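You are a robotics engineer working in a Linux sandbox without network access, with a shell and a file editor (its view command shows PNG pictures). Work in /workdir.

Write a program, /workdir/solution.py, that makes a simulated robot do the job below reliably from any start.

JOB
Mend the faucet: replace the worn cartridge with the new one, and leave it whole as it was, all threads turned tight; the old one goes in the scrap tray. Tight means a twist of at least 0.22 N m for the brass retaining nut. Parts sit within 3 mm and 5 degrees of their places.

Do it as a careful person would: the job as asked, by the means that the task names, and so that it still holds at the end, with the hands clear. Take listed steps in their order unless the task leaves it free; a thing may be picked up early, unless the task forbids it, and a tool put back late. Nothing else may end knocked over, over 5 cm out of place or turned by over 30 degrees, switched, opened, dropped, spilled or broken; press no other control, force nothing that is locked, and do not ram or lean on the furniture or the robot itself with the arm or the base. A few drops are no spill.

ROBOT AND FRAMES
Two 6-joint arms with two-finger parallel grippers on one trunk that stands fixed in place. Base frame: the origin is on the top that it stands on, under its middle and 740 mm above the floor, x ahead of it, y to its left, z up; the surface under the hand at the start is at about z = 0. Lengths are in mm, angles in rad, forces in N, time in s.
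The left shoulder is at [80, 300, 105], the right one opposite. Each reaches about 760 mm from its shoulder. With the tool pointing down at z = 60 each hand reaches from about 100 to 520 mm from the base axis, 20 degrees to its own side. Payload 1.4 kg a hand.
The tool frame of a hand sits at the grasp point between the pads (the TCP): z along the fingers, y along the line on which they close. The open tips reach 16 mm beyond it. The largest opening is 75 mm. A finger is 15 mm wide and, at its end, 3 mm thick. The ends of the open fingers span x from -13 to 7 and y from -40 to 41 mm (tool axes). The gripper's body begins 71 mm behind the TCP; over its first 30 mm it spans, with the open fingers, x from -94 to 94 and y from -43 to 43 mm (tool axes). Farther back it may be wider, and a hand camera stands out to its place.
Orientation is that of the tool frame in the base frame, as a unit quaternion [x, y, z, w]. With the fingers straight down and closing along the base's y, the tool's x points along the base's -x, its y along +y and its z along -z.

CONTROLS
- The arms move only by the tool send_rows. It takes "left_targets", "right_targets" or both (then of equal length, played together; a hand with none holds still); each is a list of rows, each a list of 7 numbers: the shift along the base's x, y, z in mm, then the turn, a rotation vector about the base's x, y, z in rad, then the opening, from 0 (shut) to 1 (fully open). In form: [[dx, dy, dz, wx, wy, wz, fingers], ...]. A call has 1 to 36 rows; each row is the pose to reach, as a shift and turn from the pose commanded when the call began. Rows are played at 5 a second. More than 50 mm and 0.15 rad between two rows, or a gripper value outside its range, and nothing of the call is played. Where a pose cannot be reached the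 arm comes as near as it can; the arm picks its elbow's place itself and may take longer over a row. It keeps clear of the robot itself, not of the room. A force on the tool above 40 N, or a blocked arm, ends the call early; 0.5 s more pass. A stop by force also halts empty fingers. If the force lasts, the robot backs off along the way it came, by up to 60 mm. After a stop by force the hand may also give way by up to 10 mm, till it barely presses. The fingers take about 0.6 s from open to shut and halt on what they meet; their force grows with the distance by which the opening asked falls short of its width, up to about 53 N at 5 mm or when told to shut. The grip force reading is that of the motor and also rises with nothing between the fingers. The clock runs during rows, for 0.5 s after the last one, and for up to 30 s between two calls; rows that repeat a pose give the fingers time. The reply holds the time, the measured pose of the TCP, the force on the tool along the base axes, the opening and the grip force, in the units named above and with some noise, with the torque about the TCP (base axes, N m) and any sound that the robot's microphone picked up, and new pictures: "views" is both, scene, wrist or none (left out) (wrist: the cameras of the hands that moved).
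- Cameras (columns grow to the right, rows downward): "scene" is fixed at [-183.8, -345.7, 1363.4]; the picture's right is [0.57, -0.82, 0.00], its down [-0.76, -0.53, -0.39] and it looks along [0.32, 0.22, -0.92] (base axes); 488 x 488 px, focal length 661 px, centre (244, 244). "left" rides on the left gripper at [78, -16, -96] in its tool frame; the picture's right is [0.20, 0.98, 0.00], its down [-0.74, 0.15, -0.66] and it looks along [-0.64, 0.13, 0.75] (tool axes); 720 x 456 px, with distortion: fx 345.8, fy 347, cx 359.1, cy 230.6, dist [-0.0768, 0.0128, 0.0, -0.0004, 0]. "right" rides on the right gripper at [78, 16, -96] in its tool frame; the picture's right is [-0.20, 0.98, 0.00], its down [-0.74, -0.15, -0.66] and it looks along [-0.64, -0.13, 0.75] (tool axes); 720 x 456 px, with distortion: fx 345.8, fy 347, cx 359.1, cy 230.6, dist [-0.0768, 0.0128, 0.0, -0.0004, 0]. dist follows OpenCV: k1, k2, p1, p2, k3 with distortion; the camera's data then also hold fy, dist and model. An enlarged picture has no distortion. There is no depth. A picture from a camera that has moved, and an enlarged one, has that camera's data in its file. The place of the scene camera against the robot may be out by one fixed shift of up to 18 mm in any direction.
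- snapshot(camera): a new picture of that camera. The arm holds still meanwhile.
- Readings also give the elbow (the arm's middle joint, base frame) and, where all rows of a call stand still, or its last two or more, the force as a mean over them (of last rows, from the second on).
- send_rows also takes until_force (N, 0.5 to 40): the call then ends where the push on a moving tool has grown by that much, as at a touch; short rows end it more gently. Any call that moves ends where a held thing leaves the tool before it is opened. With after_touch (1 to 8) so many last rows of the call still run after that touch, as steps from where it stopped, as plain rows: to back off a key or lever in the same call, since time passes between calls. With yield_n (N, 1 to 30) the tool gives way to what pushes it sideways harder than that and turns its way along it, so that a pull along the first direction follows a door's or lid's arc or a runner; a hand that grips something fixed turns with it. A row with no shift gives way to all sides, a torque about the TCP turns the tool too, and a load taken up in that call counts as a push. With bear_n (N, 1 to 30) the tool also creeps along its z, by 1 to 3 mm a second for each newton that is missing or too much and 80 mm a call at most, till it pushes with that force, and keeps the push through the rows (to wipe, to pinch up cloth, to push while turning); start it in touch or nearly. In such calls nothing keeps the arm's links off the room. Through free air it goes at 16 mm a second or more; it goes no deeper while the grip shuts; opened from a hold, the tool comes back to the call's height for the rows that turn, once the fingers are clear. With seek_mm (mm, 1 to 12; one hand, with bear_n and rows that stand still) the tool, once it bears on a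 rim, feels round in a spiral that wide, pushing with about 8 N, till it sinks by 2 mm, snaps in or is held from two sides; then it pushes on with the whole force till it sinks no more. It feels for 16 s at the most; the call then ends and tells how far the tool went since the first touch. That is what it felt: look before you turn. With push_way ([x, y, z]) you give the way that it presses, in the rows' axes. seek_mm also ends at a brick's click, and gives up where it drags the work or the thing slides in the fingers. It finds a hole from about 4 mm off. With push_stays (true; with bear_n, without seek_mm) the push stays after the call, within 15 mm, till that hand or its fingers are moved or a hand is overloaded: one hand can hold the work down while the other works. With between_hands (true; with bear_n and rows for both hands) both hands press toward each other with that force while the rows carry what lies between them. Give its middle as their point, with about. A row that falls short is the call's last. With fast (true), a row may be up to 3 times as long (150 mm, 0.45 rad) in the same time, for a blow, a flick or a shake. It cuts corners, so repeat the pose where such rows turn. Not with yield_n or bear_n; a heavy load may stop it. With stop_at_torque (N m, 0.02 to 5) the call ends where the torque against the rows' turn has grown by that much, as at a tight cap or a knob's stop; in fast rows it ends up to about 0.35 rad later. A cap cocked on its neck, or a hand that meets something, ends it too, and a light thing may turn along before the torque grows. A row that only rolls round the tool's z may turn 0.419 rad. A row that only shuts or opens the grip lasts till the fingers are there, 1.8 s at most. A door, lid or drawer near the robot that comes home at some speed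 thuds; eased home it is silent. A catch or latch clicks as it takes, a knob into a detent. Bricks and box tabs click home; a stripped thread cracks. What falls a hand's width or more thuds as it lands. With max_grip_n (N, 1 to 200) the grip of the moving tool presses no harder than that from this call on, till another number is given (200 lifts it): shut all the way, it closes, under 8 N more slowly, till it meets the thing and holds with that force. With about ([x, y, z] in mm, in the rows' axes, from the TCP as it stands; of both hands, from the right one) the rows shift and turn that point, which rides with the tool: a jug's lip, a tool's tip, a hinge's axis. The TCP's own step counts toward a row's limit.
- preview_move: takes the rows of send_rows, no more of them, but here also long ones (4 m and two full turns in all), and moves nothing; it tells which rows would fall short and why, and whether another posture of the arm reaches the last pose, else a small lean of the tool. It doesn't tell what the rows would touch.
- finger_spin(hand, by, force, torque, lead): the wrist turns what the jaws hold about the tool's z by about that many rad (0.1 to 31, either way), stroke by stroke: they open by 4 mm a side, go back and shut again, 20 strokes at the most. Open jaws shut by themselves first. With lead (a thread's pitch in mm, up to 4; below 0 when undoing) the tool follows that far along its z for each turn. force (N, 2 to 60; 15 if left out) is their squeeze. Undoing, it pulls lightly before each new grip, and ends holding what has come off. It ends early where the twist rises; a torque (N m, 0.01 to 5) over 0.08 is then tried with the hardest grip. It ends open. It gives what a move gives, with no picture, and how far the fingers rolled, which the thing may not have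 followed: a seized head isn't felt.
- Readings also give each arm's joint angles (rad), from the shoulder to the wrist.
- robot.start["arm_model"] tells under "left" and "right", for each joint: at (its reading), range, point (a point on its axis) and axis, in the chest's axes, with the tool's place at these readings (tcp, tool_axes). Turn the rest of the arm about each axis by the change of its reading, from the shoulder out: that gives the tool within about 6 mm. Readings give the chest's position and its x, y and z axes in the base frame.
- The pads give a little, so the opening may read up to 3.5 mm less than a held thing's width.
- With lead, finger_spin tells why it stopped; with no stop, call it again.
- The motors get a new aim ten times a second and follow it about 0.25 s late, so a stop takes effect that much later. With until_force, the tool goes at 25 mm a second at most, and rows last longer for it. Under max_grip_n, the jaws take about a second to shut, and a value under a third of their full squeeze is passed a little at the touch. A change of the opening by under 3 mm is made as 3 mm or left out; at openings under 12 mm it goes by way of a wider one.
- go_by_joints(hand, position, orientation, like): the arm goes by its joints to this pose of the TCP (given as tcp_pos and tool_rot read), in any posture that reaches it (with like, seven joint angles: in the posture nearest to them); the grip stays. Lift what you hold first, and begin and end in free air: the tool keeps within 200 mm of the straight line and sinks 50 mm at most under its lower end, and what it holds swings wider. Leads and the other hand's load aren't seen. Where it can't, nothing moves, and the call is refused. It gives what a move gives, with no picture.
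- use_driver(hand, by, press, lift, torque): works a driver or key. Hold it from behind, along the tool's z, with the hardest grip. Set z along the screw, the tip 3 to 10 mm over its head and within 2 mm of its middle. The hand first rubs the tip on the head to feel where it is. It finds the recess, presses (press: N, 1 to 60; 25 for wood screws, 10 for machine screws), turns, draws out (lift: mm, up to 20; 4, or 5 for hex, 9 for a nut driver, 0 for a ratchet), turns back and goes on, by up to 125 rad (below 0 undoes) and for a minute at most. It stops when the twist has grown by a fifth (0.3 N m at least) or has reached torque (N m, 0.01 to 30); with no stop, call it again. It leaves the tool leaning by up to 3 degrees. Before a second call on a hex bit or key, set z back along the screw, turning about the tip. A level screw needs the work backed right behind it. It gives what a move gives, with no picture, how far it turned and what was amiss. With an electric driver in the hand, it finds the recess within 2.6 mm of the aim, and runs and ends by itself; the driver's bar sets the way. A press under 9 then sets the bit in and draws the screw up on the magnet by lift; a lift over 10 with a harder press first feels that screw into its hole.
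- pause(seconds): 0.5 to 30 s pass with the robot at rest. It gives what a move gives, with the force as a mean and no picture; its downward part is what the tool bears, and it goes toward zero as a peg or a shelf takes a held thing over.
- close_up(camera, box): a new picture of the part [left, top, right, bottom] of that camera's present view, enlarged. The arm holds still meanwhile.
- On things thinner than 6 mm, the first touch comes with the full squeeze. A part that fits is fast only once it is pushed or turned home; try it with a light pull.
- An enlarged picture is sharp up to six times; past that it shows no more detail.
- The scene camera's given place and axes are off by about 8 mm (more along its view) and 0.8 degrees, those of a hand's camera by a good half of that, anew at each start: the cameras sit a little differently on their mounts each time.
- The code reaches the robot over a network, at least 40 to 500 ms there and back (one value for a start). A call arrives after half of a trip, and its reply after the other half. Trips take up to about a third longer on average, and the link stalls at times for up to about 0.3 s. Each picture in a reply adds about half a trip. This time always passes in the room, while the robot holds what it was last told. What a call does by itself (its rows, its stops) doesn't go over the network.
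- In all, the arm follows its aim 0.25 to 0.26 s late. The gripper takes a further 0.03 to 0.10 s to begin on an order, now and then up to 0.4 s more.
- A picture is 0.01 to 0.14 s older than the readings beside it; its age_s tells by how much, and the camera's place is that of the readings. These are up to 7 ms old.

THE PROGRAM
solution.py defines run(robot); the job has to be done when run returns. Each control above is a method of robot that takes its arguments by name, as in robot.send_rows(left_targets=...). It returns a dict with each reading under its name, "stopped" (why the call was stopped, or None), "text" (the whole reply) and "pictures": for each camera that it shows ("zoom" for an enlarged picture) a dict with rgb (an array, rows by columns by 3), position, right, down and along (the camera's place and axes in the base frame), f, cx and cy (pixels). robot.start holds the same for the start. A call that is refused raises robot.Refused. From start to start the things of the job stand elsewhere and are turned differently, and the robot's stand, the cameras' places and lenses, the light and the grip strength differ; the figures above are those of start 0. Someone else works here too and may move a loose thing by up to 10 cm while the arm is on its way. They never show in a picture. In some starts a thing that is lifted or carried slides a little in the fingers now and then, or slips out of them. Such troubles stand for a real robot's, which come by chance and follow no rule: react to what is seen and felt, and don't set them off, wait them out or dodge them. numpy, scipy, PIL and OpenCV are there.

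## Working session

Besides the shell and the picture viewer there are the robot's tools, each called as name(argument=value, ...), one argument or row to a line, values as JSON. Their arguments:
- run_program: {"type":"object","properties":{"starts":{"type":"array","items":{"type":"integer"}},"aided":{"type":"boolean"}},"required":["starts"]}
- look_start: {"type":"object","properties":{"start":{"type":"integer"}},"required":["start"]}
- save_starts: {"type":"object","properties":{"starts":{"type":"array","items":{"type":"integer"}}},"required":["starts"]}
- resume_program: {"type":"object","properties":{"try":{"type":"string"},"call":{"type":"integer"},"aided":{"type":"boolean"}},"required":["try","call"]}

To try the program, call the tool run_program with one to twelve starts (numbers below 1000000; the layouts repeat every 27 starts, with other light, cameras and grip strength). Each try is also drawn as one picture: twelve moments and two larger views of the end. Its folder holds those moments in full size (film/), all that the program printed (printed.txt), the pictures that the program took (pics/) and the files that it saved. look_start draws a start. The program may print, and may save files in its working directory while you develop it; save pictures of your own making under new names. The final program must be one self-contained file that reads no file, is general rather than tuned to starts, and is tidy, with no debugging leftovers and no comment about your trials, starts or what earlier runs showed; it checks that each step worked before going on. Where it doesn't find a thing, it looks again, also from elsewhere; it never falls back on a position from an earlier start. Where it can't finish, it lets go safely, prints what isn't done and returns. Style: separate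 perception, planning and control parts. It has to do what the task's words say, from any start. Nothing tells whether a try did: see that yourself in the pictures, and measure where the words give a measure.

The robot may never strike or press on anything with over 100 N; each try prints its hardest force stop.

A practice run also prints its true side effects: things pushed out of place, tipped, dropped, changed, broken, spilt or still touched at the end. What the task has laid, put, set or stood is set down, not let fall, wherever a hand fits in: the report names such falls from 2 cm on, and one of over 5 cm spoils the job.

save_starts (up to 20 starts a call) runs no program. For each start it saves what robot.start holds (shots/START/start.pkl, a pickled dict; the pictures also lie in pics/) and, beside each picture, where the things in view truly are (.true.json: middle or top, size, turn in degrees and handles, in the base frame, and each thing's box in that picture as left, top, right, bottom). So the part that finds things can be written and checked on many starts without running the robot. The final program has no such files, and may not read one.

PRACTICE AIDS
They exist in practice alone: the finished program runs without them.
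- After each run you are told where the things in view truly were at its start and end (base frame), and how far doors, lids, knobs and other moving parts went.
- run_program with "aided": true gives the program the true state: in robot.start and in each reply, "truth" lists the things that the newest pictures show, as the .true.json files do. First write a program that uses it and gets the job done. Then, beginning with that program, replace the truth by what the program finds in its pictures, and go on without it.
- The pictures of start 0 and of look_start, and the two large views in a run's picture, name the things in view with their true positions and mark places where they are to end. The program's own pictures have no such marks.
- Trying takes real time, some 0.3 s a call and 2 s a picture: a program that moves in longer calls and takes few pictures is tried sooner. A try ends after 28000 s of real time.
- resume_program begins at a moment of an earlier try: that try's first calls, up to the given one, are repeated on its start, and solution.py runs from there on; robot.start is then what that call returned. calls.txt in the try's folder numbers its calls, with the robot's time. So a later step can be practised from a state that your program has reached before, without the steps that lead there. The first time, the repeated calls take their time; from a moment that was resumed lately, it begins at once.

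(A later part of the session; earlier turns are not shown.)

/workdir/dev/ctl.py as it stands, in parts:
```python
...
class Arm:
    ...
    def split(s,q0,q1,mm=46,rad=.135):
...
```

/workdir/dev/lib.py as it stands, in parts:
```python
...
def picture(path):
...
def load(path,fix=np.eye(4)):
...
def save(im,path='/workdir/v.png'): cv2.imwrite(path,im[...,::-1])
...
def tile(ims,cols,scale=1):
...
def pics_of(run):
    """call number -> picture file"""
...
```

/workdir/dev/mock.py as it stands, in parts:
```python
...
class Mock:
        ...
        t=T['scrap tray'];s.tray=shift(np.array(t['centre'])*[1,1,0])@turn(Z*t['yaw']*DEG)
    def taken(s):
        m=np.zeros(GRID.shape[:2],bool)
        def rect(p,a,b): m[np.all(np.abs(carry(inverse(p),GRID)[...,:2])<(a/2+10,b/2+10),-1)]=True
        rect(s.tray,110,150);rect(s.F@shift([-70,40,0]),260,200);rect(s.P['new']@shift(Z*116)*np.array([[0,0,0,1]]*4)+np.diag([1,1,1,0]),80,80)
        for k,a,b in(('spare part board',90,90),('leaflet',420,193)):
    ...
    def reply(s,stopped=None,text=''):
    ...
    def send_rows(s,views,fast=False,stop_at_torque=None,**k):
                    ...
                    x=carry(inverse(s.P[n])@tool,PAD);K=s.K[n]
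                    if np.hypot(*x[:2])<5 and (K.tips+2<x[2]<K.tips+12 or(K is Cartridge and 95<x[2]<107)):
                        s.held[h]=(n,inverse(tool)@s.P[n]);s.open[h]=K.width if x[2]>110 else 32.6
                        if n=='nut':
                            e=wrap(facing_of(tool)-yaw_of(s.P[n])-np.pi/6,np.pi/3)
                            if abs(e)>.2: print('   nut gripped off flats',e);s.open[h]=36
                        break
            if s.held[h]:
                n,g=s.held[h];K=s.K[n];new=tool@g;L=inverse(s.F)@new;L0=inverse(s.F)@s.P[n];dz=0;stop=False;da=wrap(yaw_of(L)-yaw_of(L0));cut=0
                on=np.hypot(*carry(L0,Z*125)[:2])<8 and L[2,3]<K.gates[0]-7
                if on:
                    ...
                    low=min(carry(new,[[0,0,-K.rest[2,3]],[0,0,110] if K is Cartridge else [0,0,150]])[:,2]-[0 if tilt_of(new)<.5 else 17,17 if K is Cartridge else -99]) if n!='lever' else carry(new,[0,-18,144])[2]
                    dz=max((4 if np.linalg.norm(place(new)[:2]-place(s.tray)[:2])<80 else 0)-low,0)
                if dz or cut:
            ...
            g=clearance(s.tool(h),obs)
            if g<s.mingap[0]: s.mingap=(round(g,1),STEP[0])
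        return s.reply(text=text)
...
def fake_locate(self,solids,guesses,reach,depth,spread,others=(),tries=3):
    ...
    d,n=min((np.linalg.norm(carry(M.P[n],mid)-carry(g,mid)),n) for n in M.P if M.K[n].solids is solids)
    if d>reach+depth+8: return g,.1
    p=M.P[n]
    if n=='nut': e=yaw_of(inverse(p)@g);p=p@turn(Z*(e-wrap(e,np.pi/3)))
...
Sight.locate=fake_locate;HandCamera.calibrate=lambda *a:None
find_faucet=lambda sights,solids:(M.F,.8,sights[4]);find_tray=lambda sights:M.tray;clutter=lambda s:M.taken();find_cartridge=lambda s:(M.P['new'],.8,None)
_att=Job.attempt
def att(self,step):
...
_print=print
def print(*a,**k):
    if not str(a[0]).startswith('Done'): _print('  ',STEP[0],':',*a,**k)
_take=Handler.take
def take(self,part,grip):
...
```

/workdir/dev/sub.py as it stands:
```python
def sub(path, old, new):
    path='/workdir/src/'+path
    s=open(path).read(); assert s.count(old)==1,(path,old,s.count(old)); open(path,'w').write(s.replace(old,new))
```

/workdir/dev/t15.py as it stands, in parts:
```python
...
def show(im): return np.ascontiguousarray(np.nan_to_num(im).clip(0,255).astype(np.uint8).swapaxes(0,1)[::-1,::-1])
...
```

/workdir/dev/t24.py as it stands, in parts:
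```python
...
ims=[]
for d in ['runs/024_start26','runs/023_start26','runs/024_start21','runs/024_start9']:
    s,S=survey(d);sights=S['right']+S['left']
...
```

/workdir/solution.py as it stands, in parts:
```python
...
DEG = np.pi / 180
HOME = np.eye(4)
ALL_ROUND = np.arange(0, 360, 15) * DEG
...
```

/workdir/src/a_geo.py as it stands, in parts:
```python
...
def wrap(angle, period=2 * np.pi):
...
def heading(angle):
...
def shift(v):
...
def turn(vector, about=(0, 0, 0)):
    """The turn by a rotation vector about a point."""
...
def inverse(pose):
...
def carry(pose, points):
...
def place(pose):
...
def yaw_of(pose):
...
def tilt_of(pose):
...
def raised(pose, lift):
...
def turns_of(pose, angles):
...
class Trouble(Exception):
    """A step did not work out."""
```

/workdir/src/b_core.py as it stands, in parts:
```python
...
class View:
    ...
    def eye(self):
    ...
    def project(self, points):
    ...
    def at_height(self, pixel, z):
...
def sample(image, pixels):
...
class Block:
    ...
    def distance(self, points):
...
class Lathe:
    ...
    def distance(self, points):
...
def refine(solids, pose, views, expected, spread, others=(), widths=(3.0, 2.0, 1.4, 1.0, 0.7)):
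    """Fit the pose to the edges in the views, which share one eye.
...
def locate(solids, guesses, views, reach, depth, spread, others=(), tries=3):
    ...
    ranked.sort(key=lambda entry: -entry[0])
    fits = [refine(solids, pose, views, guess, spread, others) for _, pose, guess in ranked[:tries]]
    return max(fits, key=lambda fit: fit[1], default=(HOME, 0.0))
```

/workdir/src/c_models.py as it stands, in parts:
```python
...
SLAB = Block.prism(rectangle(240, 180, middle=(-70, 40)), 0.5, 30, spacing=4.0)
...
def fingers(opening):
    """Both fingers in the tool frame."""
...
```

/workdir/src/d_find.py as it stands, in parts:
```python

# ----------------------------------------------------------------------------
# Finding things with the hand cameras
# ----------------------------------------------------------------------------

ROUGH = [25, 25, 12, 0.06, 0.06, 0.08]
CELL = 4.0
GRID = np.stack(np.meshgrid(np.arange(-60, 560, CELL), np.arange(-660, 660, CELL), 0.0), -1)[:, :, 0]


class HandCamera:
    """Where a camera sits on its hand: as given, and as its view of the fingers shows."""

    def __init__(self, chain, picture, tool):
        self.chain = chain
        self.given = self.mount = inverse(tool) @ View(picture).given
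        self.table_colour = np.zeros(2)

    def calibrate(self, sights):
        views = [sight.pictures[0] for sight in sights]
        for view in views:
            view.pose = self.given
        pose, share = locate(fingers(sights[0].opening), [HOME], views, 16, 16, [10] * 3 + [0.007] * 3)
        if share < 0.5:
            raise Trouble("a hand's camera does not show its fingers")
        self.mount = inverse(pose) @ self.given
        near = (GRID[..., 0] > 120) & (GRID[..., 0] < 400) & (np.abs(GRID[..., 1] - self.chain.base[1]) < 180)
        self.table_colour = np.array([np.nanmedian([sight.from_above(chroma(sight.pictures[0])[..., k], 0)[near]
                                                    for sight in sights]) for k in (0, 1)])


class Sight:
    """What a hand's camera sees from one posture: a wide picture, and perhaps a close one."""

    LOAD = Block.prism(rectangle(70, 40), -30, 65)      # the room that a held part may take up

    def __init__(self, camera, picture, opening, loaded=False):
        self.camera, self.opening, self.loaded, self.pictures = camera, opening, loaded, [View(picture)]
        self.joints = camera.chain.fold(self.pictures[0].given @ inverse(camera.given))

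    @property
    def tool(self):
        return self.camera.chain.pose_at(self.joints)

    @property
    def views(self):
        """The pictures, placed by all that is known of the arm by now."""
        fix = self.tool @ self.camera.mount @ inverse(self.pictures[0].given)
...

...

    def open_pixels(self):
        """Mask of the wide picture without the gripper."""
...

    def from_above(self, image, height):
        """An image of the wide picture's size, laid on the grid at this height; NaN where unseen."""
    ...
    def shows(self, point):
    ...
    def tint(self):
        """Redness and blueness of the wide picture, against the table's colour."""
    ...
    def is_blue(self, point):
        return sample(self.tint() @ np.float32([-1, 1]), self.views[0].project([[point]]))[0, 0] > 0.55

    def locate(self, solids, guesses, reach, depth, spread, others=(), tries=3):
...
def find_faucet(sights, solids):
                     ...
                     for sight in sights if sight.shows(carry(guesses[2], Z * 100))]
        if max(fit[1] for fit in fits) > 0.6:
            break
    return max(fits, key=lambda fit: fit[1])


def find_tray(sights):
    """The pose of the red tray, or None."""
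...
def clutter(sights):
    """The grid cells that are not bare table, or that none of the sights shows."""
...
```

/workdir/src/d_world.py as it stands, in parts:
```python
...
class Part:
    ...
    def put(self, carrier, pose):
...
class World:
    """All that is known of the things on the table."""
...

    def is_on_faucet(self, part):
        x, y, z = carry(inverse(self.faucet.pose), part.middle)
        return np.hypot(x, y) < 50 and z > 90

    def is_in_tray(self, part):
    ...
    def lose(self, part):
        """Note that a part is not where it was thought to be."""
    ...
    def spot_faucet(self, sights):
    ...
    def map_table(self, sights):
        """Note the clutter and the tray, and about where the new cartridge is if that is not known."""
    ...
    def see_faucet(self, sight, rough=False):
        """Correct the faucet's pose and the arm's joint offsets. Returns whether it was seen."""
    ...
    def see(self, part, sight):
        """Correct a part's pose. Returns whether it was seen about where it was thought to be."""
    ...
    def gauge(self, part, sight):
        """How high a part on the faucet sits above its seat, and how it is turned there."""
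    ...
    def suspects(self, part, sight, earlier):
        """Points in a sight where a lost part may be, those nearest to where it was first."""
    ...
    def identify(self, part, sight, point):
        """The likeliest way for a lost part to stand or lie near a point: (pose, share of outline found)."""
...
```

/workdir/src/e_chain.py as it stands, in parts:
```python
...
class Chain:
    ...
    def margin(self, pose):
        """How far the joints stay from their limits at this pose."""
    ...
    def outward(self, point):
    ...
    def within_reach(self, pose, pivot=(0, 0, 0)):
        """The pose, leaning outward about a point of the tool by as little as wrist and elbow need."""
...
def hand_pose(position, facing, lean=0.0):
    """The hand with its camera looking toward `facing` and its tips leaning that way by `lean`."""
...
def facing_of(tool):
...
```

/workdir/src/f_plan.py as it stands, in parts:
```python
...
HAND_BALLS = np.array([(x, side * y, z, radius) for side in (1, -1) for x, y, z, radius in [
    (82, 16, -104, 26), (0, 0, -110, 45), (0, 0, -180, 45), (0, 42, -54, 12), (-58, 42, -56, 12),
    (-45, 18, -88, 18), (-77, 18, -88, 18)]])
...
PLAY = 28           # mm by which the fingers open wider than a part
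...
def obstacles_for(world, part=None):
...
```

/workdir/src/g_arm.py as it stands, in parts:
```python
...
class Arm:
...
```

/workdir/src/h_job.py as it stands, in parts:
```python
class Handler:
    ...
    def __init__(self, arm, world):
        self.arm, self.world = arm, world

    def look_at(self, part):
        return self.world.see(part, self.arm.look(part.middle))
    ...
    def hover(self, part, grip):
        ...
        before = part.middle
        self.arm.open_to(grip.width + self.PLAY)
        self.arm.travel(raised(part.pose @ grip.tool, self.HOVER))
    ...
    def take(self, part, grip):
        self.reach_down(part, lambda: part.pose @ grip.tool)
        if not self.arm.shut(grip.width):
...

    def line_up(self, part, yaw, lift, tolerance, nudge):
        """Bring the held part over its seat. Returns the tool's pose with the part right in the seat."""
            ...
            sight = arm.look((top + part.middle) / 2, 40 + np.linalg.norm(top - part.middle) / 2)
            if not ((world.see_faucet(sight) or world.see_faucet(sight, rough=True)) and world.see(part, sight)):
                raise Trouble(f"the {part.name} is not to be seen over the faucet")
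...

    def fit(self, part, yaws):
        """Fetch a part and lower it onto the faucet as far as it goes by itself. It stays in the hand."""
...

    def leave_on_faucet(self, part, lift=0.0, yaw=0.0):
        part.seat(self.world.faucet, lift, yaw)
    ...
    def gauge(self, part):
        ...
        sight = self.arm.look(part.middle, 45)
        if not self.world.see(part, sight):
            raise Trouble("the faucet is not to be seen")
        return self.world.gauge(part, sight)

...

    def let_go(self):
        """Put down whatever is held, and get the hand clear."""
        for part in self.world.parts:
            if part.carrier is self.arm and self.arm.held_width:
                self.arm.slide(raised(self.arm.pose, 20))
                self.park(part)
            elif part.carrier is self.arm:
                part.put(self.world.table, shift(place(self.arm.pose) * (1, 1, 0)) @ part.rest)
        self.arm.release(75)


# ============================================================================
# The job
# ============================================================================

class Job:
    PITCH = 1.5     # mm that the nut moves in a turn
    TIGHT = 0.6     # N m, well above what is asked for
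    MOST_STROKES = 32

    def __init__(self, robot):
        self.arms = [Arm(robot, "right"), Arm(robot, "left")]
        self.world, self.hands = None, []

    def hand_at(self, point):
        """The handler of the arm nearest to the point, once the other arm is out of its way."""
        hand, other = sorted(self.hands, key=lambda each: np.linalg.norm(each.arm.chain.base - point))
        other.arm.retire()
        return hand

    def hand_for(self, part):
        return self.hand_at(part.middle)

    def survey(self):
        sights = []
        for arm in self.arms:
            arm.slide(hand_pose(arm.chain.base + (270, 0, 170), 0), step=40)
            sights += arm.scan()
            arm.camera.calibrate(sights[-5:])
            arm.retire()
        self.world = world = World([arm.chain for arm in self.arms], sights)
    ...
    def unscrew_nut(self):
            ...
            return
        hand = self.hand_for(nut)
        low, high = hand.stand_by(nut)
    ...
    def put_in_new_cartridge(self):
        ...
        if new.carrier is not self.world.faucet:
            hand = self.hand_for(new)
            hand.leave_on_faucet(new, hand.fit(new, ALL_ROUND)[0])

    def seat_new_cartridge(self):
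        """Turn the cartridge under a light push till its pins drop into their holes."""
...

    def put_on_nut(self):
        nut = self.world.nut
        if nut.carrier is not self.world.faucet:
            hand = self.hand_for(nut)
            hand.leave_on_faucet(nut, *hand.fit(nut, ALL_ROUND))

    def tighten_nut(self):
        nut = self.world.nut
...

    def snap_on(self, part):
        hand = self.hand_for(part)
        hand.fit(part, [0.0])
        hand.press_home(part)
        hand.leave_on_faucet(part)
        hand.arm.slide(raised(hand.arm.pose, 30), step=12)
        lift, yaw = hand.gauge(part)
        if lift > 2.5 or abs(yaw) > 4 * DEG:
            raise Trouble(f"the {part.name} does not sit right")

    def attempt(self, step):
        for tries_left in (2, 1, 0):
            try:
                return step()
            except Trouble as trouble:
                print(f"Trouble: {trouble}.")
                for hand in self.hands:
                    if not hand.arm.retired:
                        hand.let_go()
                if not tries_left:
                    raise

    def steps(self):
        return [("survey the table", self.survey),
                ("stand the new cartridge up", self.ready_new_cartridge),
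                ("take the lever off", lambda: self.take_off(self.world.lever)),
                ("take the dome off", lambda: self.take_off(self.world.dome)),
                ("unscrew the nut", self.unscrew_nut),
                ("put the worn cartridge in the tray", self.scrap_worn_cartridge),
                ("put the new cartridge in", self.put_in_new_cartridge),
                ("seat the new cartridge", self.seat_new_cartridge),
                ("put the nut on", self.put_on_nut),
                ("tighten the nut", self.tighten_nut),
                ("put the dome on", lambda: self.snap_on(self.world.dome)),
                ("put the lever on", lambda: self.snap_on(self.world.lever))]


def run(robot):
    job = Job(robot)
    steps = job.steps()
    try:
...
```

```bash
cd /workdir; python3 - <<'E'
s=open('src/h_job.py').read()
def part(a,b): return s[s.index(a):s.index(b)]
line_up=part('    def line_up(','    def fit(')
middle=part('    def leave_on_faucet(','    def let_go(')
seat=part('    def seat_new_cartridge(','    def put_on_nut(').replace('self.hand_for(new)','self.hand_at(new.middle)')
tighten=part('    def tighten_nut(','    def snap_on(').replace('self.hand_for(nut)','self.hand_at(nut.middle)')
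line_up=line_up.replace("if not ((world.see_faucet(sight) or world.see_faucet(sight, rough=True)) and world.see(part, sight)):","if not (world.see_faucet(sight) and world.see(part, sight)):")
middle=middle.replace('self.PLAY','PLAY').replace('''        if not self.world.see(part, sight):
            raise Trouble("the faucet is not to be seen")
''','''        if not self.world.see_faucet(sight):
            self.world.faucet.lost = True
            raise Trouble("the faucet is not where it was")
''')
new='''

# ----------------------------------------------------------------------------
# Handling parts
# ----------------------------------------------------------------------------

class Handler:
    """Takes, carries, fits and turns parts with one arm, checking each move by sight and feel."""

    HOVER = 50      # mm short of a grip from where the hand looks first

    def __init__(self, arm, world):
        self.arm, self.world = arm, world

    def look_at(self, part):
        return self.world.see(part, self.arm.look(part.middle))

    def expect(self, part):
        """Look at a part that is in no hand. If it is not where it was thought to be, it counts as lost."""
        if not self.look_at(part):
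            self.world.lose(part)
            raise Trouble(f"the {part.name} is not where it was")

    def meet_faucet(self):
        """Look at the faucet from several sides, to learn where the hand truly is."""
        seen = 0
        for roll in (0, 1.3, -1.3):
            top = place(raised(self.world.faucet.steady, 222))
            facing = self.arm.chain.outward(top) + roll
            pose = self.arm.chain.within_reach(hand_pose(top - 15 * heading(facing), facing))
            if self.arm.chain.margin(pose) > 0 and clearance(pose, obstacles_for(self.world)) > 25:
                self.arm.travel(pose)
                seen += self.world.see_faucet(self.arm.look(), rough=True)
        if not seen:
            self.world.faucet.lost = True
            raise Trouble("the faucet is not to be seen from close by")

    def search(self, part):
        """Look for a lost part from the arm's stations, the nearest first: (pose, share of outline found)."""
        arm, world, fits = self.arm, self.world, [(None, 0.0)]
        arm.open_to(75)
        for station in sorted(arm.stations, key=lambda each: np.linalg.norm(each.middle - part.middle)):
            arm.travel(station.tool)
            for point in world.suspects(part, arm.look(), station):
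                fits.append(world.identify(part, arm.look(point, 70), point))
                if fits[-1][1] >= world.CLEAR:
                    return fits[-1]
        return best_of(fits)

    def look_for_tray(self):
        """Find the tray anew. Returns how far it is from where it was."""
        before = self.world.tray
        tray = None if before is None else find_tray([self.arm.overview(place(before))])
        tray = find_tray(self.arm.scan()) if tray is None else tray
        if tray is None:
            raise Trouble("the scrap tray is not to be seen")
        self.world.tray = tray
        return place(tray) - place(tray if before is None else before)

    def reach_for(self, part, tool, back=Z):
        """Bring the open fingers round a part, against the direction `back`.
        `tool()` gives their pose from the part as it is seen."""
        arm = self.arm
        arm.follow([shift(back * gap) @ tool() for gap in np.linspace(self.HOVER, 0, 7)[[0, 0, 1, 2, 3, 4, 5, 6]]])
        self.look_at(part)
        for tolerance in (1.3, 1.8, 2.5, 4):
            if np.linalg.norm(arm.miss(tool())) < tolerance:
                return
            arm.settle(tool())
        raise Trouble(f"the fingers do not get to the {part.name}")

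    def grasp(self, part, grip, back=Z):
        self.reach_for(part, lambda: part.pose @ grip.tool, back)
        if not self.arm.shut(grip.width):
            raise Trouble(f"the fingers missed the {part.name}")

    def hold(self, part):
        """Note that the part now goes with the hand."""
        part.put(self.arm, part.pose)
        self.arm.pivot = place(part.local @ inverse(part.rest))

    def pick(self, part, grip):
        """Pick a part up. Returns False, having done nothing, if a look shows that this needs a new plan."""
        before = part.middle
        self.arm.open_to(grip.width + PLAY)
        self.arm.travel(raised(part.pose @ grip.tool, self.HOVER))
        self.expect(part)
        if np.linalg.norm(part.middle - before) > 25 or np.isinf(taking_strain(self.world, self.arm.chain, part, grip)):
            return False
        self.grasp(part, grip)
        self.lift_off(part)
        return True

    def lift_off(self, part):
        """Draw a gripped part straight up, harder while it sticks."""
        arm, start, before = self.arm, self.arm.pose, (part.carrier, part.local)
        lift = part.gates[0] - part.lift if part.carrier is self.world.faucet else 40
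        self.source = part.pose
        self.hold(part)
        for pull in (0, 8, 16, 24, 32):
            with suppress(Stopped):
                arm.slide(raised(start, lift + 4), push=pull)
            if arm.pose[2, 3] - start[2, 3] > lift - 5:
                return
        part.carrier, part.local = before
        raise Trouble(f"the {part.name} does not come off")

    def take_over(self, part, giver):
        """Take a part that has fallen over from the other hand, by its top."""
        arm, leaver = self.arm, self.arm
        pose, grip = plan_hand_over(self.world, part, giver.arm.chain, arm.chain)
        giver.arm.travel(pose @ inverse(part.local) @ shift(-90 * Z))
        giver.look_at(part)
        giver.arm.slide(pose @ inverse(part.local), step=15)
        arm.open_to(grip.width + PLAY)
        arm.travel(part.pose @ grip.tool @ shift(-90 * Z))
        try:
            arm.slide(part.pose @ grip.tool @ shift(-self.HOVER * Z), step=12)
            if not self.look_at(part):
                raise Trouble(f"the {part.name} is not to be seen in the other hand")
            self.grasp(part, grip, back=part.pose[:3, 2])
            self.hold(part)
            leaver = giver.arm
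        finally:
            leaver.back_off()
            leaver.retire()

    def set_down(self, part, goal):
        """Lower the held part till it is felt to stand, and let go of it."""
        arm = self.arm
        arm.travel(raised(goal @ inverse(part.local), 35))
        self.look_at(part)
        tool = goal @ inverse(part.local)
        for lift in range(5, -30, -6):
            arm.slide(raised(tool, lift), step=6 if lift > 0 else 3)
            if arm.pose[2, 3] - tool[2, 3] - lift > 3:
                break
        else:
            raise Trouble(f"the {part.name} finds nothing to stand on")
        part.put(self.world.table, shift(-arm.miss(tool)) @ goal)
        arm.release(arm.opening + PLAY)
        arm.slide(raised(arm.pose, self.HOVER), step=12)
        self.expect(part)

    def park(self, part):
        """Set the held part down on bare table, or else back where it came from."""
        obstacles = obstacles_for(self.world, part)
        goals = free_places(self.world, self.arm.chain, part, part.rest)
        costs = [strain(self.arm.chain, goal @ inverse(part.local), obstacles) + 0.001 * rank
                 for rank, goal in enumerate(goals)]
        if np.isfinite(min(costs, default=np.inf)):
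            self.set_down(part, goals[np.argmin(costs)])
        elif self.source is not None and not self.world.is_on_faucet(self.source):
            self.set_down(part, self.source)
        else:
            raise Trouble(f"there is no room for the {part.name}")

'''+line_up+'''    def fit(self, part, yaw):
        """Lower the held part onto the faucet as far as it goes by itself. Returns its lift and yaw there."""
        arm, faucet = self.arm, self.world.faucet
        arm.travel(raised(faucet.pose @ turn(Z * yaw) @ inverse(part.local), part.gates[0] + 8))
        arm.heard, stage, lifts = "", 0, [*part.gates, part.landing - 1.5]
        nudges = [size * heading(facing_of(arm.pose) + angle * DEG)
                  for size, angle in ((0, 0), (0, 0), (1.3, 0), (1.3, 180), (1.3, 90), (1.3, 270))]
        while nudges:
            last = stage == len(part.gates) - 1
            seated = self.line_up(part, yaw, lifts[stage], 0.7 if last else 1.5, nudges[0])
            arm.slide(raised(seated, lifts[stage + 1]), step=4)
            local = inverse(faucet.pose) @ part.pose
            if local[2, 3] > lifts[stage + 1] + 5:
                nudges.pop(0)
                arm.slide(raised(seated, lifts[stage]))
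            elif last:
                return local[2, 3], yaw_of(local)
            else:
                stage += 1
        raise Trouble(f"the {part.name} does not go onto the faucet")

'''+middle.replace('self.reach_down(','self.reach_for(')+'''    def let_go(self):
        """Put down whatever is held and open the fingers. Such a part is to be looked for afresh."""
        for part in self.world.parts:
            if part.carrier is self.arm:
                if self.arm.held_width:
                    self.park(part)
                self.world.lose(part)
        if not self.arm.fingers:
            self.arm.release(self.arm.opening + PLAY)


# ============================================================================
# The job
# ============================================================================

class Job:
    """The steps of the repair. Each can be begun again from whatever state a mishap leaves."""

    PITCH = 1.5     # mm that the nut moves in a turn
    TIGHT = 0.6     # N m, well above what is asked for
    MOST_STROKES = 32
    MOST_MOVES = 8
    MOST_TRIES = 7

    def __init__(self, robot):
        self.arms = [Arm(robot, "right"), Arm(robot, "left")]
        self.world = World([arm.chain for arm in self.arms])
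        self.hands = [Handler(arm, self.world) for arm in self.arms]

    def hands_near(self, point):
        return sorted(self.hands, key=lambda hand: np.linalg.norm(hand.arm.chain.base - point))

    def hand_at(self, point):
        """The handler of the arm nearest to the point, once the other arm is out of its way."""
        hand, other = self.hands_near(point)
        other.arm.retire()
        return hand

    def survey(self):
        sights = []
        for arm in sorted(self.arms, key=lambda each: each.retired):
            sights += arm.scan()
            arm.retire()
        self.world.spot_faucet(sights)
        for arm in self.arms[::-1]:
            self.hand_at(arm.chain.base).meet_faucet()
        self.world.map_table(sights)

    def search(self, part):
        fits = []
        for hand in self.hands_near(part.middle):
            fits.append(self.hand_at(hand.arm.chain.base).search(part))
            if fits[-1][1] >= World.CLEAR:
                break
        pose, share = best_of(fits)
        if share < World.SURE:
            raise Trouble(f"the {part.name} is not to be found")
        part.put(self.world.table, pose)

    def get_in_order(self):
        """Empty the hands, and find whatever is lost."""
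        for hand in self.hands:
            hand.let_go()
        if self.world.faucet.lost:
            self.survey()
        for part in self.world.parts:
            if not part.carrier:
                self.search(part)

    def advance(self, part, goals=()):
        """Make one move with a part. If that leaves it in a hand on the way to one of the goals,
        returns the hand and the goal's number."""
        move = plan_move(self.world, part, goals)
        hand, other = self.hands_near(move.chain.base)
        other.arm.retire()
        if not hand.pick(part, move.grip):
            return None
        for number, goal in enumerate(goals):
            if goal is move.goal:
                return hand, number
        if move.goal is None:
            other.take_over(part, hand)
            other.park(part)
        else:
            hand.set_down(part, move.goal)
        return None

    def fetch(self, part, goals):
        """Get a part into a hand that can bring it to one of the goals: (hand, number of the goal)."""
        for _ in range(self.MOST_MOVES):
            if held := self.advance(part, goals):
                return held
        raise Trouble(f"the {part.name} cannot be brought to its place")

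    def put_aside(self, part):
        """See to it that a part stands upright, off the faucet."""
        for _ in range(self.MOST_MOVES):
            if tilt_of(part.pose) < 0.5 and not self.world.is_on_faucet(part.pose):
                return
            self.advance(part)
        raise Trouble(f"the {part.name} cannot be put aside")

    def put_on(self, part, yaws):
        """Fetch a part and lower it onto the faucet: (the hand that still holds it, its lift, its yaw)."""
        hand, number = self.fetch(part, turns_of(self.world.faucet.pose, yaws))
        return hand, *hand.fit(part, yaws[number])

    def unscrew_nut(self):
        nut = self.world.nut
        if nut.carrier is not self.world.faucet:
            return self.put_aside(nut)
        hand = self.hand_at(nut.middle)
        low, high = hand.stand_by(nut)
        for _ in range(self.MOST_STROKES):
            careful = dict(step=0.13, stop_at_torque=0.35) if nut.lift > nut.landing - 2 else {}
            caught = hand.stroke(nut, low, high, self.PITCH, **careful)
            if (caught or nut.lift > nut.landing - 1) and hand.is_loose(nut):
                hand.lift_off(nut)
                return hand.park(nut)
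            hand.arm.release(nut.width + 18)
        raise Trouble("the nut does not come loose")

    def scrap_worn_cartridge(self):
        world, worn = self.world, self.world.worn
        if world.tray is None:
            self.hand_at(self.arms[1].chain.base).look_for_tray()
        if not world.is_in_tray(worn):
            goals = turns_of(raised(world.tray, 4) @ worn.rest, ALL_ROUND)
            hand, number = self.fetch(worn, goals)
            goal = goals[number]
            for _ in range(3):
                way = hand.look_for_tray()
                goal = shift(way) @ goal
                if np.linalg.norm(way) < 35:
                    break
            hand.set_down(worn, goal)
        hand = self.hand_at(worn.middle)
        hand.look_for_tray()
        hand.arm.overview(worn.middle)
        hand.expect(worn)
        if not world.is_in_tray(worn):
            raise Trouble("the worn cartridge is not in the tray")

    def put_in_new_cartridge(self):
        hand, lift, _ = self.put_on(self.world.new, ALL_ROUND)
        hand.leave_on_faucet(self.world.new, lift)

'''+seat+'''    def put_on_nut(self):
        hand, lift, yaw = self.put_on(self.world.nut, ALL_ROUND)
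        hand.leave_on_faucet(self.world.nut, lift, yaw)

'''+tighten+'''    def snap_on(self, part):
        hand = self.put_on(part, [0.0])[0]
        hand.press_home(part)
        hand.leave_on_faucet(part)
        hand.arm.slide(raised(hand.arm.pose, 30), step=12)
        lift, yaw = hand.gauge(part)
        if lift > 2.5 or abs(yaw) > 4 * DEG:
            raise Trouble(f"the {part.name} does not sit right")

    def attempt(self, step):
        for tries_left in reversed(range(self.MOST_TRIES)):
            try:
                self.get_in_order()
                return step()
            except Trouble as trouble:
                print(f"Trouble: {trouble}.")
                if not tries_left:
                    raise

    def steps(self):
        world = self.world
        return [("stand the new cartridge up", lambda: self.put_aside(world.new)),
                ("take the lever off", lambda: self.put_aside(world.lever)),
                ("take the dome off", lambda: self.put_aside(world.dome)),
                ("unscrew the nut", self.unscrew_nut),
                ("put the worn cartridge in the tray", self.scrap_worn_cartridge),
                ("put the new cartridge in", self.put_in_new_cartridge),
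                ("seat the new cartridge", self.seat_new_cartridge),
                ("put the nut on", self.put_on_nut),
                ("tighten the nut", self.tighten_nut),
                ("put the dome on", lambda: self.snap_on(world.dome)),
                ("put the lever on", lambda: self.snap_on(world.lever)),
                ("see that the worn cartridge is still in the tray", self.scrap_worn_cartridge)]


def run(robot):
    job = Job(robot)
    steps = job.steps()
    try:
        while steps:
            job.attempt(steps[0][1])
            print(f"Done: {steps.pop(0)[0]}.")
    except (Trouble, robot.Refused) as trouble:
        print(f"Stopped: {trouble}. Not done: {', '.join(name for name, _ in steps)}.")
    for hand in sorted(job.hands, key=lambda each: each.arm.retired):
        for action in (hand.let_go, hand.arm.retire):
            with suppress(Trouble, robot.Refused):
                action()
'''
new=new.replace("        self.arm, self.world = arm, world\n","        self.arm, self.world = arm, world\n        self.source = None      # where the held part was picked up\n")
new=new.replace("        arm, leaver = self.arm, self.arm\n","        arm, leaver, self.source = self.arm, self.arm, None\n")
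new=new.replace("not self.world.is_on_faucet(self.source)","not self.world.is_on_faucet(part, self.source)").replace("self.world.is_on_faucet(part.pose)","self.world.is_on_faucet(part, part.pose)")
open('src/h_job.py','w').write(new)
exec(open('/workdir/dev/sub.py').read())
sub('d_world.py','''    def is_on_faucet(self, part):
        x, y, z = carry(inverse(self.faucet.pose), part.middle)''','''    def is_on_faucet(self, part, pose):
        x, y, z = carry(inverse(self.faucet.pose) @ pose, part.solids[0].middle)''')
sub('d_world.py','return max(fits, key=lambda fit: fit[1])','return best_of(fits)')
sub('b_core.py','''    fits = [refine(solids, pose, views, guess, spread, others) for _, pose, guess in ranked[:tries]]
    return max(fits, key=lambda fit: fit[1], default=(HOME, 0.0))''','''    return best_of([refine(solids, pose, views, guess, spread, others) for _, pose, guess in ranked[:tries]])


def best_of(fits):
    return max(fits, key=lambda fit: fit[1])''')
sub('d_find.py','''        if max(fit[1] for fit in fits) > 0.6:
            break
    return max(fits, key=lambda fit: fit[1])''','''        if best_of(fits)[1] > 0.6:
            break
    return best_of(fits)''')
sub('d_find.py','''    def open_pixels(self):''','''    @property
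    def middle(self):
        """The point of the table in the middle of what the fingers leave free."""
        view = self.views[0]
        return view.at_height(view.size * (0.5, 0.25), 0)

    def open_pixels(self):''')
E
grep -n "PLAY\|strain(" src/*.py | grep -v "^src/f_plan"
```

```text
src/g_arm.py:153:        self.release(self.opening + PLAY)
src/h_job.py:86:        self.arm.open_to(grip.width + PLAY)
src/h_job.py:89:        if np.linalg.norm(part.middle - before) > 25 or np.isinf(taking_strain(self.world, self.arm.chain, part, grip)):
src/h_job.py:116:        arm.open_to(grip.width + PLAY)
src/h_job.py:142:        arm.release(arm.opening + PLAY)
src/h_job.py:150:        costs = [strain(self.arm.chain, goal @ inverse(part.local), obstacles) + 0.001 * rank
src/h_job.py:200:        self.arm.release(part.width + PLAY)
src/h_job.py:282:            self.arm.release(self.arm.opening + PLAY)
```

```bash
cd /workdir; python3 - <<'E'
exec(open('/workdir/dev/sub.py').read())
s=open('src/h_job.py').read()
def rep(a,b,new):
    global s
    s=s[:s.index(a)]+new+s[s.index(b):]
rep('    def search(self, part):\n        fits = []','    def advance(','''    def find(self, part):
        """Search for a part if it is lost. Returns whether its place is known."""
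        fits = []
        for hand in self.hands_near(part.middle):
            if not part.carrier:
                fits.append(self.hand_at(hand.arm.chain.base).search(part))
                pose, share = best_of(fits)
                if share >= (World.CLEAR if len(fits) < len(self.hands) else World.SURE):
                    part.put(self.world.table, pose)
        return part.carrier is not None

    def require(self, part):
        if not self.find(part):
            raise Trouble(f"the {part.name} is not to be found")

''')
rep('    def scrap_worn_cartridge(','    def put_in_new_cartridge(','''    def take_out_worn_cartridge(self):
        """Should it get lost on its way to the tray, the repair goes on and it is looked for again at the end."""
        if self.find(self.world.worn):
            self.scrap_worn_cartridge()

    def scrap_worn_cartridge(self):
        world, worn = self.world, self.world.worn
        self.require(worn)
        if world.tray is None:
            self.hand_at(self.arms[1].chain.base).look_for_tray()
        if world.is_in_tray(worn):
            return
        goals = turns_of(raised(world.tray, 4) @ worn.rest, ALL_ROUND)
        hand, number = self.fetch(worn, goals)
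        goal = goals[number]
        for _ in range(3):
            way = hand.look_for_tray()
            goal = shift(way) @ goal
            if np.linalg.norm(way) < 35:
                break
        hand.set_down(worn, goal)

    def check_tray(self):
        self.scrap_worn_cartridge()
        hand = self.hand_at(place(self.world.tray))
        hand.look_for_tray()
        hand.expect(self.world.worn)
        if not self.world.is_in_tray(self.world.worn):
            raise Trouble("the worn cartridge is not in the tray")

''')
s=s.replace('''        """Get a part into a hand that can bring it to one of the goals: (hand, number of the goal)."""
''','''        """Get a part into a hand that can bring it to one of the goals: (hand, number of the goal)."""
        self.require(part)
''').replace('''        """See to it that a part stands upright, off the faucet."""
''','''        """See to it that a part stands upright, off the faucet."""
        self.require(part)
''').replace('''                self.get_in_order()
''','''                for hand in self.hands:
                    hand.let_go()
                if self.world.faucet.lost:
                    self.survey()
''').replace('''("put the worn cartridge in the tray", self.scrap_worn_cartridge)''','''("take the worn cartridge out", self.take_out_worn_cartridge)''').replace('''("see that the worn cartridge is still in the tray", self.scrap_worn_cartridge)''','''("see the worn cartridge in the tray", self.check_tray)''')
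s=s.replace('''        arm.travel(part.pose @ grip.tool @ shift(-90 * Z))
        try:
''','''        try:
            arm.travel(part.pose @ grip.tool @ shift(-90 * Z))
''').replace('''        if np.linalg.norm(part.middle - before) > 25 or np.isinf(taking_strain(self.world, self.arm.chain, part, grip)):
''','''        cost = taking_strain(self.world, self.arm.chain, part, grip)
        if np.linalg.norm(part.middle - before) > 25 or np.isinf(cost):
''')
open('src/h_job.py','w').write(s)
sub('d_find.py','''        return sample(self.tint() @ np.float32([-1, 1]), self.views[0].project([[point]]))[0, 0] > 0.55
''','''        pixels = self.views[0].project(point) + np.moveaxis(np.mgrid[-6:7, -6:7], 0, -1)
        return np.median(sample(self.tint() @ (-1, 1), pixels)) > 0.55
''')
E
cat > dev/t32.py <<'E'
__name__='x'
exec(open('/workdir/dev/t15.py').read())
os.makedirs('dev/taken',exist_ok=True)
for d in sorted(glob.glob('runs/023_*')+glob.glob('runs/029_*')):
    s,S=survey(d);np.save(f'dev/taken/{s%27}.npy',clutter(S['left']+S['right']))
E
python3 dev/t32.py; ls dev/taken | tr '\n' ' '; rm -f v.png; time python3 - <<'E'
import sys;sys.argv=['','029_start27']
__name__='x'
exec(open('/workdir/dev/t15.py').read())
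for run in('029_start27','029_start34','029_start30'):
  s,S=survey('runs/'+run);P,L=pics_of(run)
  w=World([S['right'][0].camera.chain,S['left'][0].camera.chain]);w.spot_faucet(S['right']+S['left'])
  for f in L['fits']:
    if f['reach']==36:
        n=f['views'][0][0];h='left' if f['side'] else 'right'
        g=Sight(S[h][0].camera,picture(P[n]),75);t=time.time()
        _l=Sight.locate
        def loc(*a,**k):
            o=_l(*a,**k);print('%.2f'%o[1],end=' ');return o
        Sight.locate=loc;r=w.see_faucet(g,rough=True);Sight.locate=_l
        print(run,n,r,g.camera.chain.offsets/DEG,'%.1fs'%(time.time()-t))
E
```

```text
0.npy 1.npy 13.npy 14.npy 18.npy 21.npy 23.npy 25.npy 26.npy 3.npy 5.npy 6.npy 7.npy 8.npy 9.npy 0.80 029_start27 30 True [-2.29  0.47  1.    1.75 -2.31  3.52] 4.0s
0.82 029_start27 32 True [-2.12  0.54  0.94  1.9  -2.08  4.06] 3.5s
0.77 029_start27 34 True [-2.08  0.64  0.95  1.78 -2.01  4.32] 1.5s
0.80 029_start34 30 True [ 0.58  0.1   1.59  3.23  3.17 -3.27] 1.3s
0.84 029_start34 32 True [ 0.67  0.2   1.56  3.31  3.37 -3.21] 1.6s
0.75 029_start34 34 True [ 0.59  0.3   1.58  3.16  3.22 -3.36] 2.3s
0.76 029_start34 37 True [ 0.34  0.49  0.4   2.75  0.08 -0.31] 1.6s
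0.80 029_start34 39 True [ 0.48  0.59  0.47  2.53  0.13 -0.35] 1.6s
0.83 029_start34 41 True [ 0.36  0.64  0.46  2.63  0.03 -0.69] 1.9s
0.75 029_start30 30 True [-0.57  0.5   0.84  2.24  2.48  0.62] 1.7s
0.82 029_start30 32 True [-0.51  0.52  0.88  2.44  2.65  0.63] 2.3s
0.83 029_start30 34 True [-0.47  0.58  0.89  2.36  2.71  0.63] 1.5s
0.79 029_start30 37 True [-0.71  1.72 -1.21  2.08  0.36  1.66] 1.7s
0.82 029_start30 39 True [-0.88  1.91 -1.13  1.92  0.14  1.43] 1.7s
0.87 029_start30 41 True [-0.86  1.95 -1.13  1.94  0.12  1.5 ] 1.9s
real	0m41.789s
user	0m54.129s
sys	0m0.466s
```

```bash
cd /workdir; python3 - <<'E'
s=open('dev/mock.py').read()
def r(a,b):
    global s
    assert a in s,a
    s=s.replace(a,b)
r("    def taken(s):\n","""        s.seed=seed;s.first=C;s.n=n;s.rows=0;s.slips=sorted(rng.integers(5,420,3 if seed else 0));s.moves=list(rng.integers(3,12,1 if seed else 0));s.events=[];s.far=0;s.armgap=999
    def land(s,n,near,far,fall):
        K=s.K[n];p=K(n,None);rng=s.rng
        for _ in range(300):
            xy=(near+rng.uniform(0,far)*heading(rng.uniform(0,6.3)))*(1,1,0);f=carry(inverse(s.F),xy);d=SLAB.distance(f+15*Z);far+=.5
            if np.hypot(*f[:2])<56 or abs(d)<20 and d>-14.9 or -20<max(abs(f[0]+70)-120,abs(f[1]-40)-90)<22 or xy[0]<110 or xy[0]>450 or abs(xy[1])>500 or min(np.linalg.norm(xy-c.base) for c in s.c.values())<130: continue
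            if any(np.linalg.norm((carry(s.P[m],s.K[m].solids[0].middle)-xy)[:2])<48 for m in s.P if m!=n): continue
            break
        g=30*(d<0);i=rng.integers(0 if K is not Cartridge else 1,len(K.falls)+1) if fall else 0;a=rng.uniform(0,6.3)
        if i==0: s.P[n]=shift(xy+g*Z)@turn(Z*a)@K.rest
        else:
            L=K.solids[0];h=L.top-L.middle[2] if K.falls[i-1]==180 else L.radius
            s.P[n]=shift(xy+(g+h)*Z)@turn(Z*a)@turn(Y*K.falls[i-1]*DEG)@(np.eye(4) if K is Lever else turn(Z*rng.uniform(0,6)))@shift(-L.middle)
        s.snapped.discard(n);s.events.append(f"{n}{'' if i==0 else K.falls[i-1]}@{xy[0]:.0f},{xy[1]:.0f},{g}");G.append('<'+s.events[-1]+'>')
    def taken(s):
        if os.path.exists(f'dev/taken/{s.n}.npy'): return np.load(f'dev/taken/{s.n}.npy')
""")
r("rect(s.P['new']@shift","rect(s.first@shift")
r("                    if np.hypot(*x[:2])<5 and (K.tips+2<x[2]<K.tips+12 or(K is Cartridge and 95<x[2]<107)):\n                        s.held[h]=(n,inverse(tool)@s.P[n]);s.open[h]=K.width if x[2]>110 else 32.6\n                        if n=='nut':",
"""                    top=(inverse(s.P[n])@tool)[2,2]<-.55
                    if np.hypot(*x[:2])<5 and (K.tips+2<x[2]<K.tips+12 if top else abs(x[2]-K.waist[0])<5):
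                        s.held[h]=(n,inverse(tool)@s.P[n]);s.open[h]=K.width if top else K.waist[1]
                        if n=='nut' and top:""")
r("e=wrap(facing_of(tool)-yaw_of(s.P[n])-np.pi/6,np.pi/3)","e=wrap(facing_of(inverse(s.P[n])@tool)-np.pi/6,np.pi/3)")
r("            if s.held[h]:\n                n,g=s.held[h]","""            if s.held[h] and np.linalg.norm(place(tool)-place(old))>3 and not(s.held[h][0]=='nut' and s.turns>0 and np.linalg.norm(place(inverse(s.F)@s.P['nut']))<9) and not all(s.held.values()):
                s.rows+=1
                if s.slips and s.rows>=s.slips[0]:
                    s.slips.pop(0);n=s.held[h][0];s.held[h]=None;s.open[h]=0;s.land(n,place(tool),60,True);s.cmd[h]=tool
                    return s.reply('the held thing left the tool')
            if s.held[h]:
                n,g=s.held[h]""")
r("on=np.hypot(*carry(L0,Z*125)[:2])<8 and L[2,3]<K.gates[0]-7","on=np.hypot(*carry(L0,Z*125)[:2])<8 and L[2,3]<K.gates[0]-7 and tilt_of(L)<.5")
r("                    dz=max((4 if","                    if tilt_of(new)>.5 and K is not Cartridge: low=carry(new,K.solids[0].middle)[2]-10\n                    dz=max((4 if")
r("            if g<s.mingap[0]","""            B=[carry(s.tool(k),HAND_BALLS[:,:3]) for k in s.c];s.far=max(s.far,round((carry(s.tool(h),HAND_BALLS[:,:3])[:,0]+HAND_BALLS[:,3]).max()) if s.t>15 and s.calls>20 else 0)
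            s.armgap=min(s.armgap,round((np.linalg.norm(B[0][:,None]-B[1],axis=2)-HAND_BALLS[:,3]-HAND_BALLS[:,3:]).min()))
            if g<s.mingap[0]""")
r("    if d>reach+depth+8: return g,.1\n","    if d>reach+depth+8 or M.P[n][:3,2]@g[:3,2]<.8: return g,.1\n")
r("find_cartridge=lambda s:(M.P['new'],.8,None)","""blue_cells=lambda g:np.linalg.norm((GRID-place(M.P['new']@shift(Z*100)))[...,:2],axis=2)<20
def key(part): return part.name.split()[0]
def suspects(self,part,sight,earlier):
    p=carry(M.P[key(part)],part.solids[0].middle);v=sight.views[0];u=v.project(p)
    return [p] if v.shows(u,25) and sight.open_pixels()[int(u[1]),int(u[0])] else []
World.suspects=suspects;World.identify=lambda self,part,sight,point:(M.P[key(part)]@turn(Z*(0 if part.name in('lever','nut') else M.rng.uniform(0,6))),.8)
_pick=Handler.pick
def pick(self,part,grip):
    M.picks=getattr(M,'picks',0)+1
    if M.moves and M.picks>=M.moves[0] and part.middle[2]<70: M.moves.pop();M.land(key(part),part.middle,100,False)
    return _pick(self,part,grip)
Handler.pick=pick""")
a=s.index("_take=Handler.take")
s=s[:a]+'''_grasp=Handler.grasp
def grasp(self,part,grip,**k):
    G.append(f"{self.arm.side[0]}{part.name[0]}{round(np.arccos(np.clip(-grip.tool[2,2],-1,1))/DEG)}"+('H' if k else ''));return _grasp(self,part,grip,**k)
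Handler.grasp=grasp
_sd=Handler.set_down
def sd(self,part,goal):
    p=carry(goal,part.solids[0].middle);G.append(f"({p[0]:.0f},{p[1]:.0f})");return _sd(self,part,goal)
Handler.set_down=sd
if __name__=='__main__':
  for n in map(int,sys.argv[2:]):
    M=Mock(n,int(sys.argv[1]));att.i=0;G=[];t=time.time();run(M)
    ok=M.turns>3.9 and len(M.snapped)==3 and np.linalg.norm((carry(M.P['worn'],Z*100)-place(M.tray))[:2])<60
    _print(n,'OK' if ok else 'FAIL','%.0fs'%(time.time()-t),'t=%.0f'%M.t,float(M.mingap[0]),M.far,M.armgap,' '.join(G),flush=True)
'''
r("if not str(a[0]).startswith('Done')","if not str(a[0]).startswith(('Done','Trouble: a part slipped')) and 'not where it was' not in a[0]")
open('dev/mock.py','w').write(s)
E
cat > dev/mocks.sh <<'E'
cd /workdir;export OMP_NUM_THREADS=1 OPENBLAS_NUM_THREADS=1;(python3 dev/mock.py $1 $(seq 0 13) > /tmp/m1.txt 2>&1 &  python3 dev/mock.py $1 $(seq 14 26) > /tmp/m2.txt 2>&1; wait); cat /tmp/m1.txt /tmp/m2.txt | uniq | cut -c1-${2:-200}
E
time bash dev/mocks.sh 0
```

```text
0 OK 13s t=657 22.7 458 117 rl12 (243,-470) rd4 (392,-300) (396,-208) lw25 (295,271) rn8 rn8 rd4 rl12
1 OK 11s t=645 18.8 448 180 rl16 (147,-74) ld4 (208,464) (352,256) lw4 (344,377) rn12 ln4 ld4 rl16
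2 OK 10s t=610 22.8 451 238 rl12 (318,-299) rd8 (300,-396) (368,-84) lw8 (267,437) rn8 rn8 rd8 rl12
3 OK 15s t=688 22.4 476 35 rn105 ln0H (184,60) rl12 (150,-34) rd4 (280,-436) (240,-240) lw20 (339,250) rn4 rn4 rd4 rl12
4 OK 12s t=672 24.4 486 13 rn90 ln0H (368,64) rl12 (374,-191) rd4 (260,-384) (344,-432) lw16 (288,294) rn12 rn4 rd4 rl12
5 OK 11s t=626 19.6 490 156 rl12 (310,-362) rd8 (240,-140) (152,-100) lw12 (346,484) rn8 ln12 rd8 rl12
6 OK 13s t=654 19.0 451 190 rn54 (312,-236) rl16 (337,-110) rd4 (228,-216) (356,-340) lw12 (251,237) rn4 rn4 rd4 rl16
7 OK 12s t=650 20.4 469 102 rn54 (396,-320) rl12 (199,-498) rd4 (160,76) (96,-100) lw30 (287,254) rn8 rn4 rd4 rl12
8 OK 13s t=641 21.1 448 172 ll12 (215,478) ld4 (148,-76) (316,492) lw8 (316,354) rn12 ln8 ld4 ll12
9 OK 12s t=703 20.6 503 35 rn105 ln0H (284,52) rl16 (247,-474) rd8 (364,-292) (240,-344) lw35 (262,251) rn8 rn8 rd8 rl16
10 OK 14s t=678 22.3 490 13 rn90 ln0H (200,132) rl12 (286,-423) rd4 (188,-492) (380,-424) lw30 (340,228) rn8 rn4 rd4 rl12
11 OK 16s t=683 23.1 508 204 rn90 (312,-366) rn54 (312,-364) rl12 (274,-454) rd4 (216,-200) (392,-416) lw16 (333,438) rn8 rn8 rd4 rl12
12 OK 13s t=637 22.2 452 215 rl12 (310,-362) rd4 (272,-452) (356,-296) lw12 (277,324) rn8 rn8 rd4 rl12
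13 OK 12s t=630 22.1 507 119 rl16 (342,-265) rd4 (208,-440) (136,80) lw25 (372,187) rn8 rn8 rd4 rl16
14 OK 15s t=666 23.6 461 13 rn90 ln0H (280,436) rl16 (126,-62) rd8 (204,-116) (200,488) lw8 (349,313) ln8 ln8 rd8 rl16
15 OK 11s t=672 24.4 445 211 rn54 (364,-332) rl12 (369,-136) rd8 (280,-440) (200,-492) lw12 (292,292) rn8 rn8 rd8 rl12
16 OK 11s t=618 21.8 452 212 rl12 (310,-362) rd4 (376,-128) (272,-452) lw8 (314,350) rn8 rn8 rd4 rl12
17 OK 11s t=614 23.6 454 159 rl12 (298,-403) rd4 (200,-456) (384,-348) lw16 (279,231) rn8 rn4 rd4 rl12
18 OK 10s t=844 13.7 453 199 rl16 (265,-98) ld4 (272,416) (364,448) lw4 (334,329) rn12 ln8 ld4 rl16
19 OK 14s t=647 22.0 461 219 ll12 (377,252) ld4 (360,452) (172,448) lw8 (278,374) rn12 ln4 ld4 ll12
   stand the new cartridge up : Trouble: the new cartridge cannot be handed over.
   stand the new cartridge up : Stopped: the new cartridge cannot be handed over. Not done: stand the new cartridge up, take the lever off, take the dome off, unscrew the nut, take the worn cartridge 
20 FAIL 22s t=324 44.1 441 181 rn90 (312,-298) rn90 (312,-298) rn90 (313,-297) rn90 (313,-297) rn90 (314,-297) rn90 (314,-297) rn90 (315,-297)
21 OK 13s t=615 20.0 443 172 rl16 (146,10) ld8 (320,288) (96,100) lw8 (275,415) rn12 rn12 ld8 rl16
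22 OK 15s t=646 24.7 471 232 rl12 (310,-363) ld8 (360,152) (380,-132) lw12 (329,415) rn8 rn8 ld8 rl12
23 OK 10s t=644 20.4 488 175 rl16 (329,-182) rd4 (368,-432) (332,-256) lw12 (354,206) rn4 rn4 rd4 rl16
24 OK 11s t=619 23.3 456 114 rl16 (266,-281) rd4 (368,-416) (216,-492) lw25 (298,219) rn8 rn8 rd4 rl16
25 OK 12s t=639 22.4 508 166 rl16 (310,-235) rd4 (372,-160) (216,-512) lw16 (386,213) rn4 rn4 rd4 rl16
26 OK 11s t=630 22.1 481 158 rl12 (307,-378) rd4 (176,-68) (172,28) lw30 (257,296) rn8 rn8 rd4 rl12
real	3m0.702s
user	5m22.008s
sys	0m3.798s
```

```bash
cd /workdir; rm -f v.png; python3 - <<'E'
__name__='x'
exec(open('/workdir/dev/t15.py').read())
ims=[]
for d in ['023_start3','029_start34','029_start36','023_start13','023_start26','023_start21']:
    s,S=survey('runs/'+d)
    M=np.array([np.dstack([g.from_above(g.pictures[0].rgb[...,k],0) for k in range(3)]) for g in S['right']+S['left']])
    im=np.nan_to_num(np.nanmedian(M,0));T=clutter(S['left']+S['right']);im[T]*=(1,.55,.55)
    for b in(300,-300):
        o=np.linalg.norm(GRID-(60,b,0),axis=2);im[(abs(o-185)<2)|(abs(o-390)<2)]=(0,0,255)
    im=cv2.resize(show(im),None,fx=2.2,fy=2.2);cv2.putText(im,str(s%27),(5,20),0,.7,(255,255,0));ims.append(im)
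save(tile(ims,2))
E
```

```text
(no output)
```

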